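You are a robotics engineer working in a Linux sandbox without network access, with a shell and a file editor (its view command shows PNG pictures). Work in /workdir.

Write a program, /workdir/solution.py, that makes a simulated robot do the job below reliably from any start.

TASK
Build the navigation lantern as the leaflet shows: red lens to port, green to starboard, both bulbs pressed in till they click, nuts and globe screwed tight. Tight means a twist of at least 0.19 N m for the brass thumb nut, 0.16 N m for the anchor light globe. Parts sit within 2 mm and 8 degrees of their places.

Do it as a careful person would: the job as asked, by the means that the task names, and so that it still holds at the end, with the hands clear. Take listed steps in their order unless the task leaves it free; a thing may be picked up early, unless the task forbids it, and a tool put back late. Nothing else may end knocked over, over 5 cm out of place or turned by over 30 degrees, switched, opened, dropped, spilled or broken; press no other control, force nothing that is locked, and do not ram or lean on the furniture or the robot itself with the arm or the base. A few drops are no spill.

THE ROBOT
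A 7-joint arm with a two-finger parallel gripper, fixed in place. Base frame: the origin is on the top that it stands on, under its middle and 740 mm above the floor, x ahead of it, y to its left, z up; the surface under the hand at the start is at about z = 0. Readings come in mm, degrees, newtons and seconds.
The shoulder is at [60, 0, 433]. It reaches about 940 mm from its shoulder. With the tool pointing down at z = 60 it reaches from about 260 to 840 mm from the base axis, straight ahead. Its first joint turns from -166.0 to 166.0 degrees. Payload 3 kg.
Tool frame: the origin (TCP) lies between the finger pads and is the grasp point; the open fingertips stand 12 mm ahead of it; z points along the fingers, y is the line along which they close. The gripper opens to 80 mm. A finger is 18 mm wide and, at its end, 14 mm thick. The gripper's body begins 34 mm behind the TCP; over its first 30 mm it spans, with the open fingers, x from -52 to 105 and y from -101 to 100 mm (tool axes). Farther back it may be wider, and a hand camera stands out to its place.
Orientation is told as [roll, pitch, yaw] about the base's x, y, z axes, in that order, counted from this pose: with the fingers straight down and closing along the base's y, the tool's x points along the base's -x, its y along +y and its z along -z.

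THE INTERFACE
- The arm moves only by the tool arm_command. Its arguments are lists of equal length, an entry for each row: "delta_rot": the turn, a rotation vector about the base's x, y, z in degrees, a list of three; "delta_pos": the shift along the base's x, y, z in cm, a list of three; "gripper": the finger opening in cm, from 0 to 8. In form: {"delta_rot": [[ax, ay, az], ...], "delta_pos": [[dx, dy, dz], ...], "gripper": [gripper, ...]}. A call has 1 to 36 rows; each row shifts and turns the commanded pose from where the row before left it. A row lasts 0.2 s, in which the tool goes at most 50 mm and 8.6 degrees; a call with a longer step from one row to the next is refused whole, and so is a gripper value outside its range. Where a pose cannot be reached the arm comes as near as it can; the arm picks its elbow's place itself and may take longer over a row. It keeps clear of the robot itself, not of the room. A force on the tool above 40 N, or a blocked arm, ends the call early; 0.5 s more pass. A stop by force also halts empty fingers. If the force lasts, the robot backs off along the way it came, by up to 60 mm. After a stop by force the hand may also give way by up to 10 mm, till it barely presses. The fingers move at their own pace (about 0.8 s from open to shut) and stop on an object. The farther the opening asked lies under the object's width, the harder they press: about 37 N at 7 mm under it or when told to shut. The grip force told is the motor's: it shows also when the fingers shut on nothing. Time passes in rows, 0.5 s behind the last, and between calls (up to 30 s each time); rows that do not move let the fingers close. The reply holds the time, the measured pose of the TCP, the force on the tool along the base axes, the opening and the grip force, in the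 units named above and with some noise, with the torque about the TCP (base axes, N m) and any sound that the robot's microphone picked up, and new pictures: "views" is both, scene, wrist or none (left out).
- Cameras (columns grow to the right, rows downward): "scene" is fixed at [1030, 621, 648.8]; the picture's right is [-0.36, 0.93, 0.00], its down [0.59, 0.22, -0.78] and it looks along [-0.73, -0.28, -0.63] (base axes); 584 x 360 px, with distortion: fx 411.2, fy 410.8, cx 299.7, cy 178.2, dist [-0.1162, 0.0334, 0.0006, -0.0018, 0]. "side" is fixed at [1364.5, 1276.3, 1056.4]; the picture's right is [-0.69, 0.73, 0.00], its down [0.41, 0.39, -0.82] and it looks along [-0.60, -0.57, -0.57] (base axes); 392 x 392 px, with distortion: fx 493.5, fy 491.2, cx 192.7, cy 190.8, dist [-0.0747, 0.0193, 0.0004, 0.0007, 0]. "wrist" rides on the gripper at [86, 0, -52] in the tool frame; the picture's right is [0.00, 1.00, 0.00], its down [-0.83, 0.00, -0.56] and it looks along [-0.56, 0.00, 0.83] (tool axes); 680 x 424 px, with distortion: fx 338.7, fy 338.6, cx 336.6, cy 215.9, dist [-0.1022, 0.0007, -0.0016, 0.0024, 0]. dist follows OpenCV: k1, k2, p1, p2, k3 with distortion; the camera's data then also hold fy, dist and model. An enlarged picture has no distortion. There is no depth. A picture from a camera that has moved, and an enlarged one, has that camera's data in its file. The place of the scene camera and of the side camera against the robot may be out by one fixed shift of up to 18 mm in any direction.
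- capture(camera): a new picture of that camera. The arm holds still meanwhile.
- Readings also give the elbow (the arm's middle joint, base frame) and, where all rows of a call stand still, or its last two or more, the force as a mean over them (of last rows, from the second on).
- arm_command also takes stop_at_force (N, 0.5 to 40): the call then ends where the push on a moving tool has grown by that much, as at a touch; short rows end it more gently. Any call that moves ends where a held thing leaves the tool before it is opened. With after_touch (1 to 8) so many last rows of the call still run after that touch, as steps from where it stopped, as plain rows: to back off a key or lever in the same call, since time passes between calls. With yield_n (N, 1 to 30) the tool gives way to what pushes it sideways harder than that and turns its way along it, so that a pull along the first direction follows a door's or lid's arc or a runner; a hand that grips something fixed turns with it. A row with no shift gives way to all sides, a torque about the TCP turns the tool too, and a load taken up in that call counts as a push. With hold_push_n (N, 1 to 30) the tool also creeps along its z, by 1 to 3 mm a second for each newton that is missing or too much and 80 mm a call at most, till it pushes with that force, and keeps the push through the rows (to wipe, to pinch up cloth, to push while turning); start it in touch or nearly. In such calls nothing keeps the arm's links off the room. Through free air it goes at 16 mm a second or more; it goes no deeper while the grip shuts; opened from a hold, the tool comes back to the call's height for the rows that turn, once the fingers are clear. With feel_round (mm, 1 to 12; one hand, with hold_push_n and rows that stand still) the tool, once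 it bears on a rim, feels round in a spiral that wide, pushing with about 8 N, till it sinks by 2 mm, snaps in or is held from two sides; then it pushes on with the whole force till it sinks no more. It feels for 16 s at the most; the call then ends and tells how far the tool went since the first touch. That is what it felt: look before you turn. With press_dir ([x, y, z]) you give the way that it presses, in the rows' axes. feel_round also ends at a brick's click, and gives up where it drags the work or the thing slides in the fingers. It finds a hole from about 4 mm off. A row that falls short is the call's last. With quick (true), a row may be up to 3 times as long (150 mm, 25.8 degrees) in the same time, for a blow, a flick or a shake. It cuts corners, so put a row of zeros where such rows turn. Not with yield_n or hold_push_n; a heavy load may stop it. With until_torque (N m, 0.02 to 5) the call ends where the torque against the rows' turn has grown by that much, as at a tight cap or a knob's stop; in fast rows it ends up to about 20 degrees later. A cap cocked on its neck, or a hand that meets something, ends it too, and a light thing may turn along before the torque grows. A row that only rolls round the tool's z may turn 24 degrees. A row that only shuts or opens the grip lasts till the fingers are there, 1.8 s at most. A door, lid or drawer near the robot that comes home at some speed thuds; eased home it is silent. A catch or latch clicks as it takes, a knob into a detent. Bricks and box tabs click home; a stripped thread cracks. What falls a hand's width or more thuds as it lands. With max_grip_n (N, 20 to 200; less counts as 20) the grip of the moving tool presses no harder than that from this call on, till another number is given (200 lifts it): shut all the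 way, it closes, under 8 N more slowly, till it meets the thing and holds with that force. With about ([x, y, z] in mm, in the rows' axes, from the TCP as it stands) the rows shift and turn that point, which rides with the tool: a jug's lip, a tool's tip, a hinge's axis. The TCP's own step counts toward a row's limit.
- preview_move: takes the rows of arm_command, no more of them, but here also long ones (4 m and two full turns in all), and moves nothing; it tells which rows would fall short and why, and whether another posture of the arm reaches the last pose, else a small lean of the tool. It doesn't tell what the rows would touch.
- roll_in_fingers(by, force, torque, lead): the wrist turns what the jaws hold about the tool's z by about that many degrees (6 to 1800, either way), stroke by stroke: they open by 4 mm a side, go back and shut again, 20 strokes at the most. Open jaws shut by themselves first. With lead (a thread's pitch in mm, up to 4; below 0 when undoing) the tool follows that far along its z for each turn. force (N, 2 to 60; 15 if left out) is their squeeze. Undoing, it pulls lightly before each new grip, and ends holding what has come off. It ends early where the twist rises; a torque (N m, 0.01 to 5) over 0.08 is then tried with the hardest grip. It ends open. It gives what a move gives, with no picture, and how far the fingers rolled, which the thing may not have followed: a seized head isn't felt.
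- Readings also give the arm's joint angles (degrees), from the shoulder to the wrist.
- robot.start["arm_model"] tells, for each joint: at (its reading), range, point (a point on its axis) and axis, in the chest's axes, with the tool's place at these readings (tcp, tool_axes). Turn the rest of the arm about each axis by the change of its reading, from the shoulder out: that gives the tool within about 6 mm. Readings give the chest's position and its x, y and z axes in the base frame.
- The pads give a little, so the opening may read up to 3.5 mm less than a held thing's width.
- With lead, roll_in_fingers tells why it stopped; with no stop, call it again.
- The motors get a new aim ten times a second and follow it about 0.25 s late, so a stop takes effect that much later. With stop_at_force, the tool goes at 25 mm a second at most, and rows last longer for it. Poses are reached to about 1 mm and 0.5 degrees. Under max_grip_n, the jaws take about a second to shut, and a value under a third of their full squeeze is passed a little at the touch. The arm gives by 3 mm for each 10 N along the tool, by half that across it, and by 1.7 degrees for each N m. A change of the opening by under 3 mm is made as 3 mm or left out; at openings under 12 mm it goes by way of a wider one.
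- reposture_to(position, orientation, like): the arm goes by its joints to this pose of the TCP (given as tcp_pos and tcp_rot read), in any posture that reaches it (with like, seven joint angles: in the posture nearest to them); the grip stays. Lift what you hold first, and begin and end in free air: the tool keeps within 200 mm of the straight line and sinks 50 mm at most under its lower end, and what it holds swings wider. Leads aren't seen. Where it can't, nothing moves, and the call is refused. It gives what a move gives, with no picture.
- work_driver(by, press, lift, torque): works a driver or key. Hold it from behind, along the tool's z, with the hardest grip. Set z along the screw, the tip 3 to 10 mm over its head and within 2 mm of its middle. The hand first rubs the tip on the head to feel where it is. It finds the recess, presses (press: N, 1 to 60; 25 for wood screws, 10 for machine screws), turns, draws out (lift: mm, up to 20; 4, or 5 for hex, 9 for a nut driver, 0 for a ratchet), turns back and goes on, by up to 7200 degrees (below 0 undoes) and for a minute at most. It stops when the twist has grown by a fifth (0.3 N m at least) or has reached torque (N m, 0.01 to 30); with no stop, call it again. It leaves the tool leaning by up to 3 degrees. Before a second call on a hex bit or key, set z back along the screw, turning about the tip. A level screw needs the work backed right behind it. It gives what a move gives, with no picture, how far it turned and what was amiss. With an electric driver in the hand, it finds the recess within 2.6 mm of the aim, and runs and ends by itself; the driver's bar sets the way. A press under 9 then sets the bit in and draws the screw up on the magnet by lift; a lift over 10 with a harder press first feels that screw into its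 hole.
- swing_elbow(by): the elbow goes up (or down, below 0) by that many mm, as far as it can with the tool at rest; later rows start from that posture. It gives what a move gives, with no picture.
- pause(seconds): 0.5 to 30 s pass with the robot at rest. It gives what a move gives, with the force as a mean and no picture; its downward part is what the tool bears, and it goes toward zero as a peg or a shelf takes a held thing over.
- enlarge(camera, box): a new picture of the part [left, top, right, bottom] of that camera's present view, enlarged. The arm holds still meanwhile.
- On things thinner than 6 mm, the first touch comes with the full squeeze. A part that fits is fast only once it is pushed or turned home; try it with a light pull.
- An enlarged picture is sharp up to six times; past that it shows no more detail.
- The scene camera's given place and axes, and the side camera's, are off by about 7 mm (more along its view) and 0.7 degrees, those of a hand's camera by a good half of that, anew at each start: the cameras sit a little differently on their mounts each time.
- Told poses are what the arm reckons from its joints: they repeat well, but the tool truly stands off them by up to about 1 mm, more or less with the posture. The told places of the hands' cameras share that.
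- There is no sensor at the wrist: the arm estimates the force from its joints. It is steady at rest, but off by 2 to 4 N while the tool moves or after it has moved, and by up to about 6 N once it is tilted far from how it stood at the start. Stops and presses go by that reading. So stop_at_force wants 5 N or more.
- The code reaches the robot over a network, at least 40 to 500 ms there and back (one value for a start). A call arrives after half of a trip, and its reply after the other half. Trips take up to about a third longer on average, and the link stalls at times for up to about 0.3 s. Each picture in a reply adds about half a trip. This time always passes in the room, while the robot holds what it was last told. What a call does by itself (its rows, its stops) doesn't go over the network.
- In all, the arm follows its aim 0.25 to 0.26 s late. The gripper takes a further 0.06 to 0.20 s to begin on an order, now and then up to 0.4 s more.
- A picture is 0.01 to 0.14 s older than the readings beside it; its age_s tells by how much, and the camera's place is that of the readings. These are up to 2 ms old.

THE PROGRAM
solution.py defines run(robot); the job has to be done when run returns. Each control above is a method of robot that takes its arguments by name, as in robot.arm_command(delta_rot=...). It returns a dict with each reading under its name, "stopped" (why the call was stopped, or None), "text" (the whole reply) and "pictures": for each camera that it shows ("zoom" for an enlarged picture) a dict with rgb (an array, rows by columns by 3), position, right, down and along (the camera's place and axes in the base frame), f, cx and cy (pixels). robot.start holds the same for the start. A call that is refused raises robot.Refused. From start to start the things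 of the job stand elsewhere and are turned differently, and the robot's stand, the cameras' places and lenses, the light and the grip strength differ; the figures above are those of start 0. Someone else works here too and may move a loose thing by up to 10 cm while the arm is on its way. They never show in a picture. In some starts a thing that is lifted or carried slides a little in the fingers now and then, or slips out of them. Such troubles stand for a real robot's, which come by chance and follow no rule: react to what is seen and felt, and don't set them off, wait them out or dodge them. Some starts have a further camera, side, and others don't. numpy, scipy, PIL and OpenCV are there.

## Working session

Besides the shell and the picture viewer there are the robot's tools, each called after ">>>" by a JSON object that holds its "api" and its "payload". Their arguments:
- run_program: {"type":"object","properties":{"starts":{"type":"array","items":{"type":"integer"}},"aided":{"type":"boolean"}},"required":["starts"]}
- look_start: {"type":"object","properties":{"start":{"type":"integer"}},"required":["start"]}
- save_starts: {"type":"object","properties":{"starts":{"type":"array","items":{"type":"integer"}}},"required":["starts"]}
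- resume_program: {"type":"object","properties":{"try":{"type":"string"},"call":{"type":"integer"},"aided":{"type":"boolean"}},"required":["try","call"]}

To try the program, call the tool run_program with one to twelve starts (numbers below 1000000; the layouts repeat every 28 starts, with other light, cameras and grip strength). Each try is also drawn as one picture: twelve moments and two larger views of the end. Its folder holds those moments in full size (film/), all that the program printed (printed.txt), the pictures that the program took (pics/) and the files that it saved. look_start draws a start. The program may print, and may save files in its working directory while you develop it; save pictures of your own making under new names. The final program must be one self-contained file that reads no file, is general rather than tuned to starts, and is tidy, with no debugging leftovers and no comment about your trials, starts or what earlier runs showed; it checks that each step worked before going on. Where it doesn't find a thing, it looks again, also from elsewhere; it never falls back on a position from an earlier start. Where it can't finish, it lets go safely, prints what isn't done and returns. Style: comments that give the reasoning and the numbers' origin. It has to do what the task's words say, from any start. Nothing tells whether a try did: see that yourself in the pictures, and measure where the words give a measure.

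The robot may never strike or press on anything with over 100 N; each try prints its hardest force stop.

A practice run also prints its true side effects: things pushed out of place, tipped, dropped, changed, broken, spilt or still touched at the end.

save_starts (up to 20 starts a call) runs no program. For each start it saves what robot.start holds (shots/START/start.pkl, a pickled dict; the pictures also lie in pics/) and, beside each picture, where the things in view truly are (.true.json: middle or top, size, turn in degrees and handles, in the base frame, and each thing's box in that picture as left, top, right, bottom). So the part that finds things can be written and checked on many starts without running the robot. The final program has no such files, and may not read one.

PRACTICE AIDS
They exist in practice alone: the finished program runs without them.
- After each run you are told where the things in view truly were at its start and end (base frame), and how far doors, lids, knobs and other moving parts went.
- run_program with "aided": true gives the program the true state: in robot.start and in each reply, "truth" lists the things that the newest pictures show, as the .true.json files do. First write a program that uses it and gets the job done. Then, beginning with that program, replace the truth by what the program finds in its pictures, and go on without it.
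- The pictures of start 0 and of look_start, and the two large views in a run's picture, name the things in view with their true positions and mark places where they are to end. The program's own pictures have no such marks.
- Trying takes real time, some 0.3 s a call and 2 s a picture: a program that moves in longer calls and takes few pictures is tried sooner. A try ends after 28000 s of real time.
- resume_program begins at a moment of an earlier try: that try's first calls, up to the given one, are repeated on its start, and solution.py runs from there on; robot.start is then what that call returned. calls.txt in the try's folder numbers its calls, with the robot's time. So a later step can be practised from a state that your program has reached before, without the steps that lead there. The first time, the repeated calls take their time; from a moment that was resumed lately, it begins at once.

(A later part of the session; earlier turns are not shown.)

```bash
cd /workdir && ls && wc -l src/*.py
```

```text
build.py
pics
runs
shots
solution.py
src
start0
tmp
  140 src/10_geom.py
  201 src/20_fit.py
   97 src/30_shapes.py
   90 src/35_kinds.py
  177 src/38_see.py
  155 src/40_arm.py
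  316 src/50_plan.py
  301 src/60_bench.py
   31 src/dev_log.py
 1508 total
```

```bash
cd /workdir && cat src/00*.py 2>/dev/null; cat src/10_geom.py src/20_fit.py
```

```text
import copy
import itertools
from collections import namedtuple

import cv2
import numpy as np
from scipy.spatial.transform import Rotation

# ---------------------------------------------------------------------------------------------
# Poses (4 x 4, millimetres) and shapes
# ---------------------------------------------------------------------------------------------

X, Y, Z = np.eye(3)
FINGERS_DOWN = np.diag([-1.0, 1.0, -1.0])


def unit(v):
    v = np.asarray(v, float)
    return v / np.maximum(np.linalg.norm(v, axis=-1, keepdims=True), 1e-12)


def turn(axis, degrees=1.0):
    return Rotation.from_rotvec(np.radians(np.asarray(axis, float) * degrees)).as_matrix()


def rotvec(R):
    return np.degrees(Rotation.from_matrix(R[:3, :3]).as_rotvec())


def pose(p=(0, 0, 0), R=None):
    T = np.eye(4)
    T[:3, 3] = p
    if R is not None:
        T[:3, :3] = R
    return T


def inv(T):
    return pose(-T[:3, :3].T @ T[:3, 3], T[:3, :3].T)


def carry(T, points):
    return np.asarray(points, float) @ T[:3, :3].T + T[:3, 3]


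def shifted(T, by):
    return pose(T[:3, 3] + by, T[:3, :3])


def twist(v):
    """A small motion: three shifts in mm, then three turns in degrees."""
    return pose(v[:3], turn(v[3:]))


def untwist(T):
    return np.r_[T[:3, 3], rotvec(T)]


def angle(a, b):
    return np.degrees(np.arccos(np.clip(np.dot(unit(a), unit(b)), -1, 1)))


def heading(v):
    return np.degrees(np.arctan2(v[1], v[0]))


def wrap(degrees):
    return (degrees + 180) % 360 - 180


def prism(outline, z0, z1):
    """The faces of an upright prism on a convex, anticlockwise outline."""
    low = [(x, y, z0) for x, y in outline]
    high = [(x, y, z1) for x, y in outline]
    sides = [[low[i - 1], low[i], high[i], high[i - 1]] for i in range(len(low))]
    return [np.array(f, float) for f in sides + [high, low[::-1]]]


def block(x0, x1, y0, y1, z0, z1):
    return prism([(x0, y0), (x1, y0), (x1, y1), (x0, y1)], z0, z1)


def lathe(profile, span=360.0, n=32):
    """The faces made by turning a closed, anticlockwise (radius, height) profile about z."""
    a = np.radians(np.linspace(-span / 2, span / 2, n + 1))
    rings = [np.c_[r * np.cos(a), r * np.sin(a), np.full(n + 1, z)] for r, z in profile]
    faces = []
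    for k in range(len(profile)):
        u, v = rings[k - 1], rings[k]
        if profile[k - 1][0] == 0 and profile[k][0] == 0:
            continue
        if profile[k - 1][0] == 0:
            faces.append(v[:0:-1])
        elif profile[k][0] == 0:
            faces.append(u[:-1])
        else:
            faces += [np.array([u[i], u[i + 1], v[i + 1], v[i]]) for i in range(n)]
    if span < 360:
        faces += [np.array([r[0] for r in rings]), np.array([r[-1] for r in rings[::-1]])]
    return faces


def moved(faces, T):
    return [carry(T, f) for f in faces]


class Shape:
    """A solid of convex faces, with the edges that a camera could see of it."""

    def __init__(self, faces):
        self.faces = faces
        self.normals = unit([np.cross(f, np.roll(f, -1, 0)).sum(0) for f in faces])
        self.triangles = np.array([f[[0, i, i + 1]] for f in faces for i in range(1, len(f) - 1)])
        self.corners = np.unique(np.round(np.vstack(faces), 4), axis=0)
        self.middle = (self.corners.min(0) + self.corners.max(0)) / 2
        self.radius = np.linalg.norm(self.corners - self.middle, axis=1).max()
        waiting, edges = {}, []
        for k, f in enumerate(faces):
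            keys = [tuple(np.round(p, 3) + 0.0) for p in f]
            for i in range(len(f)):
                other = waiting.pop((keys[i], keys[i - 1]), None)
                if other is None:
                    waiting[keys[i - 1], keys[i]] = k
                else:
                    edges.append((f[i - 1], f[i], self.normals[k], self.normals[other]))
        self.start, self.end, self.left, self.right = np.array(edges).transpose(1, 0, 2)
        self.crease = (self.left * self.right).sum(1) < np.cos(np.radians(40))

    def surface(self, step):
        """Points about step apart on the faces, corners and edges among them."""
        rings = []
        for f in self.faces:
            middle, run = f.mean(0), np.roll(f, -1, 0) - f
            inward = np.linalg.norm(np.cross(unit(run), f - middle), axis=1).min()
            outline = np.vstack([np.linspace(p, p + d, int(np.linalg.norm(d) / step) + 2)
                                 for p, d in zip(f, run)])
            rings += [middle + s * (outline - middle) for s in np.arange(1, 0, -step / inward)]
        points = np.vstack([self.corners] + rings)
        first = np.unique(np.round(points / step * 1.5), axis=0, return_index=True)[1]
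        return points[first].astype(np.float32)


# ---------------------------------------------------------------------------------------------
# Fitting shapes to the edges in pictures
# ---------------------------------------------------------------------------------------------

class View:
    """A picture, and the pose of the camera that took it."""

    def __init__(self, picture, width=80.0):
        self.rgb = np.ascontiguousarray(picture["rgb"][..., :3])
        self.size = np.array(self.rgb.shape[1::-1])
        self.f = np.array([picture["f"], picture.get("fy", picture["f"])])
        self.centre = np.array([picture["cx"], picture["cy"]])
        self.dist = np.array(picture.get("dist", np.zeros(5)), float)
        axes = np.c_[picture["right"], picture["down"], picture["along"]]
        self.told = pose(picture["position"], Rotation.from_matrix(axes).as_matrix())
        self.camera = self.told
        self.tool, self.width = None, width
        self.smooth = cv2.GaussianBlur(self.rgb.astype(np.float32), (0, 0), 0.7)

    def pixels(self, q):
        """Where points in the camera's frame fall in the picture (OpenCV's lens model)."""
        x, y = (q[..., i] / np.maximum(q[..., 2], 1.0) for i in (0, 1))
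        if self.dist.any():
            k1, k2, p1, p2, k3 = self.dist[:5]
            r2 = np.minimum(x * x + y * y, 2.5)
            k = 1 + r2 * (k1 + r2 * (k2 + r2 * k3))
            x, y = (x * k + 2 * p1 * x * y + p2 * (r2 + 2 * x * x),
                    y * k + 2 * p2 * x * y + p1 * (r2 + 2 * y * y))
        return np.stack([x, y], -1) * self.f + self.centre

    def project(self, points):
        return self.pixels(carry(inv(self.camera), points))

    def within(self, uv, border=0.0):
        return ((uv >= border) & (uv <= self.size - 1 - border)).all(-1)

    def rays(self, uv):
        K = np.array([[self.f[0], 0, self.centre[0]], [0, self.f[1], self.centre[1]], [0, 0, 1]])
        xy = cv2.undistortPoints(np.asarray(uv, float).reshape(-1, 1, 2), K, self.dist)[:, 0]
        return np.c_[xy, np.ones(len(xy))] @ self.camera[:3, :3].T

    def on_level(self, uv, z):
        """The points at height z that these pixels show."""
        d, eye = self.rays(uv), self.camera[:3, 3]
        return eye + d * ((z - eye[2]) / np.minimum(d[:, 2], -1e-3))[:, None]

    def sample(self, uv, image=None):
        uv = np.asarray(uv, np.float32)
        return cv2.remap(self.smooth if image is None else image, uv[..., 0], uv[..., 1],
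                         cv2.INTER_LINEAR, borderMode=cv2.BORDER_REPLICATE)

    def mask(self, shape, T):
        """The pixels that a shape at pose T covers, in a picture without distortion."""
        out = np.zeros(self.rgb.shape[:2], np.uint8)
        for q in moved(shape.faces, inv(self.camera) @ T):
            ahead = q[:, 2] - 10
            if ahead.min() < 0:
                # Cut the face off just in front of the camera.
                kept = []
                for i in range(len(q)):
                    if ahead[i - 1] * ahead[i] < 0:
                        kept.append(q[i] + (q[i - 1] - q[i]) * ahead[i] / (ahead[i] - ahead[i - 1]))
                    if ahead[i] >= 0:
                        kept.append(q[i])
                q = np.array(kept)
            if len(q):
                cv2.fillConvexPoly(out, np.round(self.pixels(q) * 8).astype(np.int32), 1, shift=3)
        return out


def covered(points, triangles, gap=0.6):
    """Which points (camera frame) have a triangle more than gap mm in front of them."""
    a, b, c = triangles.transpose(1, 0, 2)
    n = np.cross(b - a, c - a)
    level = (n * a).sum(1)
    a, b, c, n, level = (v[level < 0] for v in (a, b, c, n, level))
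    d = unit(points)
    hit = (d @ np.cross(a, b).T <= 0) & (d @ np.cross(b, c).T <= 0) & (d @ np.cross(c, a).T <= 0)
    reach = level / np.minimum(d @ n.T, -1e-9)
    return (hit & (reach < np.linalg.norm(points, axis=1)[:, None] - gap)).any(1)


def visible_edges(view, shape, T, blockers=(), count=260):
    """Points along the edges in sight of a shape at pose T in the camera's frame.

    Gives them in the shape's frame, with the edge's direction and whether it is the outline.
    """
    eye = inv(T)[:3, 3]
    left = ((eye - shape.start) * shape.left).sum(1) > 0
    right = ((eye - shape.start) * shape.right).sum(1) > 0
    rim = left != right
    k = np.flatnonzero(rim | (left & right & shape.crease))
    start, run = shape.start[k], shape.end[k] - shape.start[k]
    length = np.linalg.norm(np.cross(run, unit(start - eye)), axis=1)
    ends = np.cumsum(length)
    at = (np.arange(2 * count) + 0.5) / (2 * count) * ends[-1]
    j = np.searchsorted(ends, at)
    points = start[j] + run[j] * (1 - (ends[j] - at) / length[j])[:, None]
    along = unit(run[j]) * np.where(left[k[j]], 1, -1)[:, None]
    q = carry(T, points)
    keep = view.within(view.pixels(q), 4) & (q[:, 2] > 20)
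    own = carry(T, shape.triangles)
    keep[keep] = ~covered(q[keep], own)
    here = carry(T, shape.middle)
    for other, U in blockers:
        there = carry(U, other.middle)
        aside = np.linalg.norm(there - here * np.clip(there @ here / (here @ here), 0, 1))
        if aside < shape.radius + other.radius:
            keep[keep] = ~covered(q[keep], carry(U, other.triangles), 0.0)
    points, along, q, rim = points[keep], along[keep], q[keep], rim[k[j]][keep]
    outward = unit(np.cross(q, along @ T[:3, :3].T))
    rim[rim] = ~covered((q + 0.3 * outward)[rim], own, -1e4)
    return points, along, rim


def edge_candidates(view, uv, normal, reach, keep=4):
    """The strongest colour steps within reach pixels across an edge: offsets and strengths."""
    s = np.arange(-np.ceil(reach) - 2, np.ceil(reach) + 2.1, 0.5)
    line = uv[:, None] + s[None, :, None] * normal[:, None]
    side = 1.5 * normal[:, None, ::-1] * (1, -1)
    colour = (view.sample(line - side) + view.sample(line) + view.sample(line + side)) / 3
    colour = np.sqrt(colour + 12.0) * 22
    step = np.linalg.norm(colour[:, 4:] - colour[:, :-4], axis=2)
    before, here, after = step[:, :-2], step[:, 1:-1], step[:, 2:]
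    peak = np.where((here > before) & (here >= after) & view.within(line[:, 3:-3], 1), here, 0)
    offset = s[3:-3] + 0.25 * (before - after) / np.minimum(before - 2 * here + after, -1e-6)
    best = np.argsort(-peak, axis=1)[:, :keep]
    return np.take_along_axis(offset, best, 1), np.take_along_axis(peak, best, 1)


class Sighting:
    """One shape in one view; place(x) is its pose in the camera's frame for the unknowns x."""

    def __init__(self, view, shape, place, blockers=(), inner=0.4, count=260):
        self.view, self.shape, self.place = view, shape, place
        self.blockers, self.inner, self.count = blockers, inner, count
        self.support = self.seen = 0.0

    def match(self, x, reach):
        view, T = self.view, self.place(x)
        self.points, along, self.rim = visible_edges(view, self.shape, T, self.blockers, self.count)
        if self.inner == 0:
            self.points, along, self.rim = (v[self.rim] for v in (self.points, along, self.rim))
        self.seen = len(self.points)
        if self.seen:
            self.uv = view.pixels(carry(T, self.points))
            ahead = view.pixels(carry(T, self.points + 0.05 * along)) - self.uv
            self.normal = unit(ahead)[:, ::-1] * (-1, 1)
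            self.scale = view.f[0] / np.median(carry(T, self.points)[:, 2])
            self.offsets, steps = edge_candidates(view, self.uv, self.normal,
                                                  max(3.0, reach * self.scale))
            # Soft shadows and grain give steps under about 5; a real edge gives 15 and more.
            self.worth = steps ** 3 / (steps ** 3 + 11.0 ** 3) * (0.7 + 0.3 * np.tanh(steps / 60))

    def moved_by(self, x):
        return ((self.view.pixels(carry(self.place(x), self.points)) - self.uv) * self.normal).sum(1)

    def equations(self, x, blur):
        """Weighted rows that pull each edge point toward the steps near it."""
        here = self.moved_by(x)
        sigma = max(0.8, blur * self.scale)
        miss = self.offsets - here[:, None]
        weight = self.worth * np.exp(-0.5 * (miss / sigma) ** 2)
        best = weight.argmax(1)[:, None]
        miss, weight = (np.take_along_axis(v, best, 1)[:, 0] for v in (miss, weight))
        near = np.abs(self.offsets - here[:, None]) < max(1.5, 0.45 * self.scale)
        backed = (self.worth * near).max(1) > 0.3
        self.support = backed[self.rim].mean() if self.rim.any() else backed.mean()
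        # Neighbouring points err together, so a whole outline counts as about 60 readings.
        weight = weight * np.where(self.rim, 1.0, self.inner) * 60 / self.count
        J = np.array([self.moved_by(x + 0.01 * e) - here for e in np.eye(len(x))]).T / 0.01
        w = np.sqrt(weight) / max(0.4, 0.5 * sigma)
        return J * w[:, None], miss * w


def settle(sightings, spread, reach=3.0, x=None, prior=None):
    """Finds the unknowns x that lay the shapes' edges on those of the pictures.

    spread is how far each unknown may be from zero, reach how far (mm) the edges may be off at
    first. The search narrows step by step. prior(x) gives further misses, in standard deviations.
    """
    spread = np.asarray(spread, float)
    x = np.zeros(len(spread)) if x is None else np.array(x, float)
    blur = reach / 2
    while True:
        for s in sightings:
            s.match(x, 2.5 * blur)
        for _ in range(3):
            rows = [s.equations(x, blur) for s in sightings if s.seen]
            rows.append((np.diag(1 / spread), -x / spread))
            if prior is not None:
                here = prior(x)
                J = np.array([prior(x + 0.01 * e) - here for e in np.eye(len(x))]).T / 0.01
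                rows.append((J, -here))
            J, miss = np.vstack([r[0] for r in rows]), np.concatenate([r[1] for r in rows])
            x = x + np.linalg.lstsq(J, miss, rcond=None)[0]
        if blur < 0.16:
            return x
        blur *= 0.6
```

```bash
cd /workdir && cat src/30_shapes.py src/35_kinds.py
```

```text
# ---------------------------------------------------------------------------------------------
# The kit. Sizes are measured from enlarged pictures. A part's origin lies at its bottom, on its
# axis. The foot's frame has x to the bow, y to port and its origin on the table.
# ---------------------------------------------------------------------------------------------

BOARD_TOP, PLATE_TOP, FLOOR, RIM, SOCKET_TOP = 9, 21, 45, 53, 58
DECK_SEAT, DECK_TOP, STUD_TOP = 91, 96, 107
BOARD = (-190.0, 140.0, -420.0, 420.0)
SECTOR = 112.5  # the side lights' arc: screens and studs stand at this bearing from the bow
STUDS = [pose(R=turn(Z, a)) @ pose([57, 0, 0]) for a in (0, SECTOR, -SECTOR)]
SLOTS = [pose(R=turn(Z, a)) @ pose([31.75, 0, FLOOR]) for a in (0, SECTOR, -SECTOR)]


def bulb_shape(base, body, length):
    return Shape(lathe([(0, 0), (base - 1.2, 0), (base, 1.2), (base, 14), (body, 14),
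                        (body, length - 2), (body - 2, length), (0, length)], n=24))


def lens_shape(span):
    return Shape(lathe([(39.2, 0), (40, 1), (40, 45), (36, 45), (36, 1), (36.8, 0)], span, 16))


def deck_shape():
    faces = lathe([(0, 0), (48, 0), (48, 4), (20, 4), (20, 18), (16.4, 18), (16.4, 4), (9.2, 4),
                   (9.2, 16.3), (5.6, 16.3), (5.6, 4), (0, 4)], n=40)
    for stud in STUDS:
        faces += moved(lathe([(7.9, 0), (7.9, 4.8), (3.5, 4.8), (3.5, 0)], n=16), stud)
    return Shape(faces)


def foot_shape():
    faces = lathe([(0, 41), (48, 41), (48, FLOOR), (44, FLOOR), (44, RIM), (40.5, RIM),
                   (40.5, FLOOR), (35.5, FLOOR), (35.5, RIM), (32, RIM), (32, FLOOR), (0, FLOOR)])
    return Shape(faces + moved(SCREEN.faces, SLOTS[0]))


SCREEN = Shape(block(-13.5, 10.3, -2.5, 2.5, 0, 46) + block(10.3, 13.5, -2.5, 2.5, 0, 7.6)
               + block(10.3, 13.5, -7.9, 7.9, 7.6, 46))
NUT = Shape(lathe([(7, 0), (7, 5), (12.3, 5), (12.3, 15), (3.3, 15), (3.3, 0)], n=24))
GLOBE = Shape(lathe([(0, 0), (26.3, 0), (26.3, 14.5), (25, 14.5), (25, 47), (26.4, 47),
                     (26.4, 51), (0, 51)]))
DECK = deck_shape()
PLATE = Shape(block(-85, 85, -100, 100, PLATE_TOP - 0.1, PLATE_TOP))
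LABELS = Shape(block(-61, -41, 54.5, 96.5, PLATE_TOP, PLATE_TOP + 0.01)
               + block(-61, -41, -96.5, -54.5, PLATE_TOP, PLATE_TOP + 0.01))
FOOT = foot_shape()
SOCKET = Shape(lathe([(11.5, FLOOR), (11.5, SOCKET_TOP), (7.7, SOCKET_TOP), (7.7, FLOOR)], n=24))
POSTS = Shape([f for stud in STUDS for f in
               moved(lathe([(0, FLOOR), (3, FLOOR), (3, STUD_TOP), (0, STUD_TOP)], n=12), stud)])
PEDESTAL = Shape(lathe([(0, PLATE_TOP), (42, PLATE_TOP), (48, 41), (0, 41)], n=16)
                 + [f for stud in STUDS for f in moved(block(-12, 8, -8, 8, 39, FLOOR), stud)])
# The board carries wooden holders for the bulbs and the screens, and a wash basket stands off
# its port end.
RINGS = [(75, 170), (75, -320)]
RACKS = [(x - 6.5, x + 6.5, 152, 188, BOARD_TOP, 17) for x in (-20, -95)]
HOLDERS = Shape([f for rack in RACKS for f in block(*rack)] + [f for x, y in RINGS for f in moved(
    lathe([(15, BOARD_TOP), (15, 17), (8, 17), (8, BOARD_TOP)], n=16), pose([x, y, 0]))])
BASKET = Shape(block(-184, 107, 441, 700, 0, 68))
STEPS = [(*BOARD, 0, BOARD_TOP), (-85, 85, -100, 100, BOARD_TOP, PLATE_TOP)]
BOARD_BLOCK, PLATE_BLOCK = (Shape(block(*step)) for step in STEPS)


def level_at(x, y):
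    """The height of table, board or plate at this place in the foot's frame."""
    return np.max([top * ((x > x0) & (x < x1) & (y > y0) & (y < y1))
                   for x0, x1, y0, y1, _, top in STEPS], 0)


def clearances(points):
    """How far a cloud in the foot's frame is from the table, each step and each holder."""
    x, y, z = points.T
    gaps = [z] + [np.max([x0 - x, x - x1, y0 - y, y - y1, z - top], 0)
                  for x0, x1, y0, y1, _, top in STEPS + RACKS]
    gaps += [np.maximum(np.hypot(x - a, y - b) - 15, z - 17) for a, b in RINGS]
    return np.min(gaps, 1)


def fingers(width):
    """The two fingers in the tool's frame, a little oversize, for what they hide."""
    faces = []
    for side in (pose(), pose(R=turn(Z, 180))):
        y = width / 2
        section = [(y, 13), (y, -40), (y + 28, -40), (y + 28, -24), (y + 15, -4), (y + 15, 13)]
        faces += moved(prism(section, -10.5, 10.5), side @ pose(R=np.c_[Y, Z, X]))
    return Shape(faces)


# The leaflet leans back at 60 degrees. Its origin is under its lower edge.
LEAFLET_TOP, LEAFLET_LEAN = 265, 0.575
LEAFLET = Shape(moved(prism([(0.7, 3), (0.8, 3), (151.4, LEAFLET_TOP), (151.3, LEAFLET_TOP)],
                            -210.5, 210.5), pose(R=turn(X, 90))))


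def leaflet_room(wider):
    """The leaflet and the room under it, as steps."""
    return Shape([face for z in range(0, LEAFLET_TOP, 5) for face in
                  block(z * LEAFLET_LEAN - 2, 195, -211 - wider, 211 + wider, 0, z + 5)])
class Kind:
    """A kind of part: its shape, the ways it can rest and the ways the fingers can take it.

    pinches are (grasp point, closing direction, width, cost). The hand may come from any side of
    the closing direction; lean is its angle from straight above the upright part. Only grasps
    that lean by most_lean or less can put the part in its place.
    """

    def __init__(self, name, count, colours, shape, rests, pinches, most_lean, turned=False):
        self.name, self.count, self.colours = name, count, colours.split()
        self.shape, self.turned = shape, turned
        self.rests = [np.eye(3)] + rests
        found = []
        for point, closing, width, cost in pinches:
            for y in (unit(closing), -unit(closing)):
                level = abs(y[2]) < 0.5
                z = -Z if level else X
                for lean in np.arange(-180, 180, 7.5):
                    found.append((pose(point, turn(y, lean) @ np.c_[np.cross(y, z), y, z]), width,
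                                  cost, level and abs(lean) <= most_lean))
        self.grasps, self.widths, self.costs, self.final = map(np.array, zip(*found))
        self.cloud = shape.surface(2.5)

    def bite(self, G):
        """For tool poses G in the part's frame: how far to each side it reaches between the
        fingers, and how far inside the pads they first touch it (below zero: not with the pads).
        """
        G = G.astype(np.float32)
        x, y, z = ((self.cloud - G[:, None, :3, 3]) @ G[:, :3, :3]).transpose(2, 0, 1)
        between = np.where((abs(x) < 9) & (z < 12), [y, -y], -99)
        sides = between.max(2)
        inside = np.where(between > sides[..., None] - 0.7, np.minimum(9 - abs(x), 12 - abs(z)), -1)
        on_palm = ((abs(x) < 20) & (z < -31)).any(1)
        return sides, np.where(on_palm, -1, inside.max(2).min(0))

    def resting(self, rest, x, y, level, yaw):
        """The pose of such a part in one of its rests, with its middle over x, y."""
        R = turn(Z, yaw) @ self.rests[rest]
        middle = R @ self.shape.middle
        return pose([x - middle[0], y - middle[1], level - (self.shape.corners @ R[2]).min()], R)

    def levelled(self, T):
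        """The same pose; a round part that lies is taken to lie with its y level."""
        if self.turned and abs(T[2, 2]) < 0.9:
            return T @ pose(R=turn(Z, heading(-T[2, :3])))
        return T

    def oddness(self, T):
        """Bulbs mostly lie and the other parts stand; an odd rest needs better evidence."""
        rest = self.rest_of(T)
        return float(rest == 2 if "bulb" in self.name else rest != 0)

    def rest_of(self, T):
        return int(np.argmax([self.levelled(T)[2, :3] @ R[2] for R in self.rests]))


def round_pinches(heights, width):
    return [([0, 0, z], turn(Z, a) @ Y, width, 0.5 * k)
            for k, z in enumerate(heights) for a in range(0, 180, 15)]


def bulb_kind(name, base, body, length):
    pinches = round_pinches([length - 7], 2 * body) + [([0, 0, length / 2], Z, length, 2)]
    return Kind(name, 1, "pale", bulb_shape(base, body, length), [ON_SIDE, ON_HEAD], pinches, 0, True)


def lens_kind(name, colour, span):
    # By the wall, with the whole finger on it, or by the two ends.
    pinches = [(turn(Z, a) @ [38, 0, 36], turn(Z, a) @ X, 4.5, abs(a) / 15)
               for a in range(-40, 41, 10) if abs(a) < span / 2 - 15]
    end = turn(Z, span / 2) @ [40, 0, 0]
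    pinches += [([end[0], 0, z], Y, 2 * end[1], 2) for z in (32, 22)] + [([38, 0, 22.5], Z, 45, 2)]
    return Kind(name, 1, colour, lens_shape(span), [turn(Y, -90), ON_SIDE], pinches, 25)


ON_SIDE, ON_HEAD = turn(Y, 90), turn(Y, 180)
LARGE_BULB = bulb_kind("large bulb", 7.5, 12, 40)
SMALL_BULB = bulb_kind("small bulb", 5.5, 9.2, 38)
RED_LENS = lens_kind("red lens", "red", 93.3)
GREEN_LENS = lens_kind("green lens", "green", 93.3)
STERN_LENS = lens_kind("stern lens", "pale", 115.9)
# A fallen screen is propped up by its flange: 5.4 mm over 24 mm is 13 degrees.
LIGHT_SCREEN = Kind("screen", 2, "black", SCREEN,
                    [turn(X, 90) @ turn(Z, 13), turn(X, -90) @ turn(Z, -13), ON_SIDE],
                    [([-2.5, 0, 37], Y, 5, 0), ([0, 0, 35], X, 27, 1.5), ([0, 0, 23], X, 27, 2)], 25)
LANTERN_DECK = Kind("deck", 1, "black pale", DECK, [], round_pinches([18], 40), 0)
THUMB_NUT = Kind("nut", 3, "brass", NUT, [ON_SIDE, ON_HEAD], round_pinches([15, 10, 19], 24.6), 0, True)
ANCHOR_GLOBE = Kind("globe", 1, "black pale", GLOBE, [ON_SIDE], round_pinches([45, 30], 52), 0, True)
KINDS = [LARGE_BULB, LIGHT_SCREEN, RED_LENS, GREEN_LENS, STERN_LENS, LANTERN_DECK, THUMB_NUT,
         SMALL_BULB, ANCHOR_GLOBE]
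```

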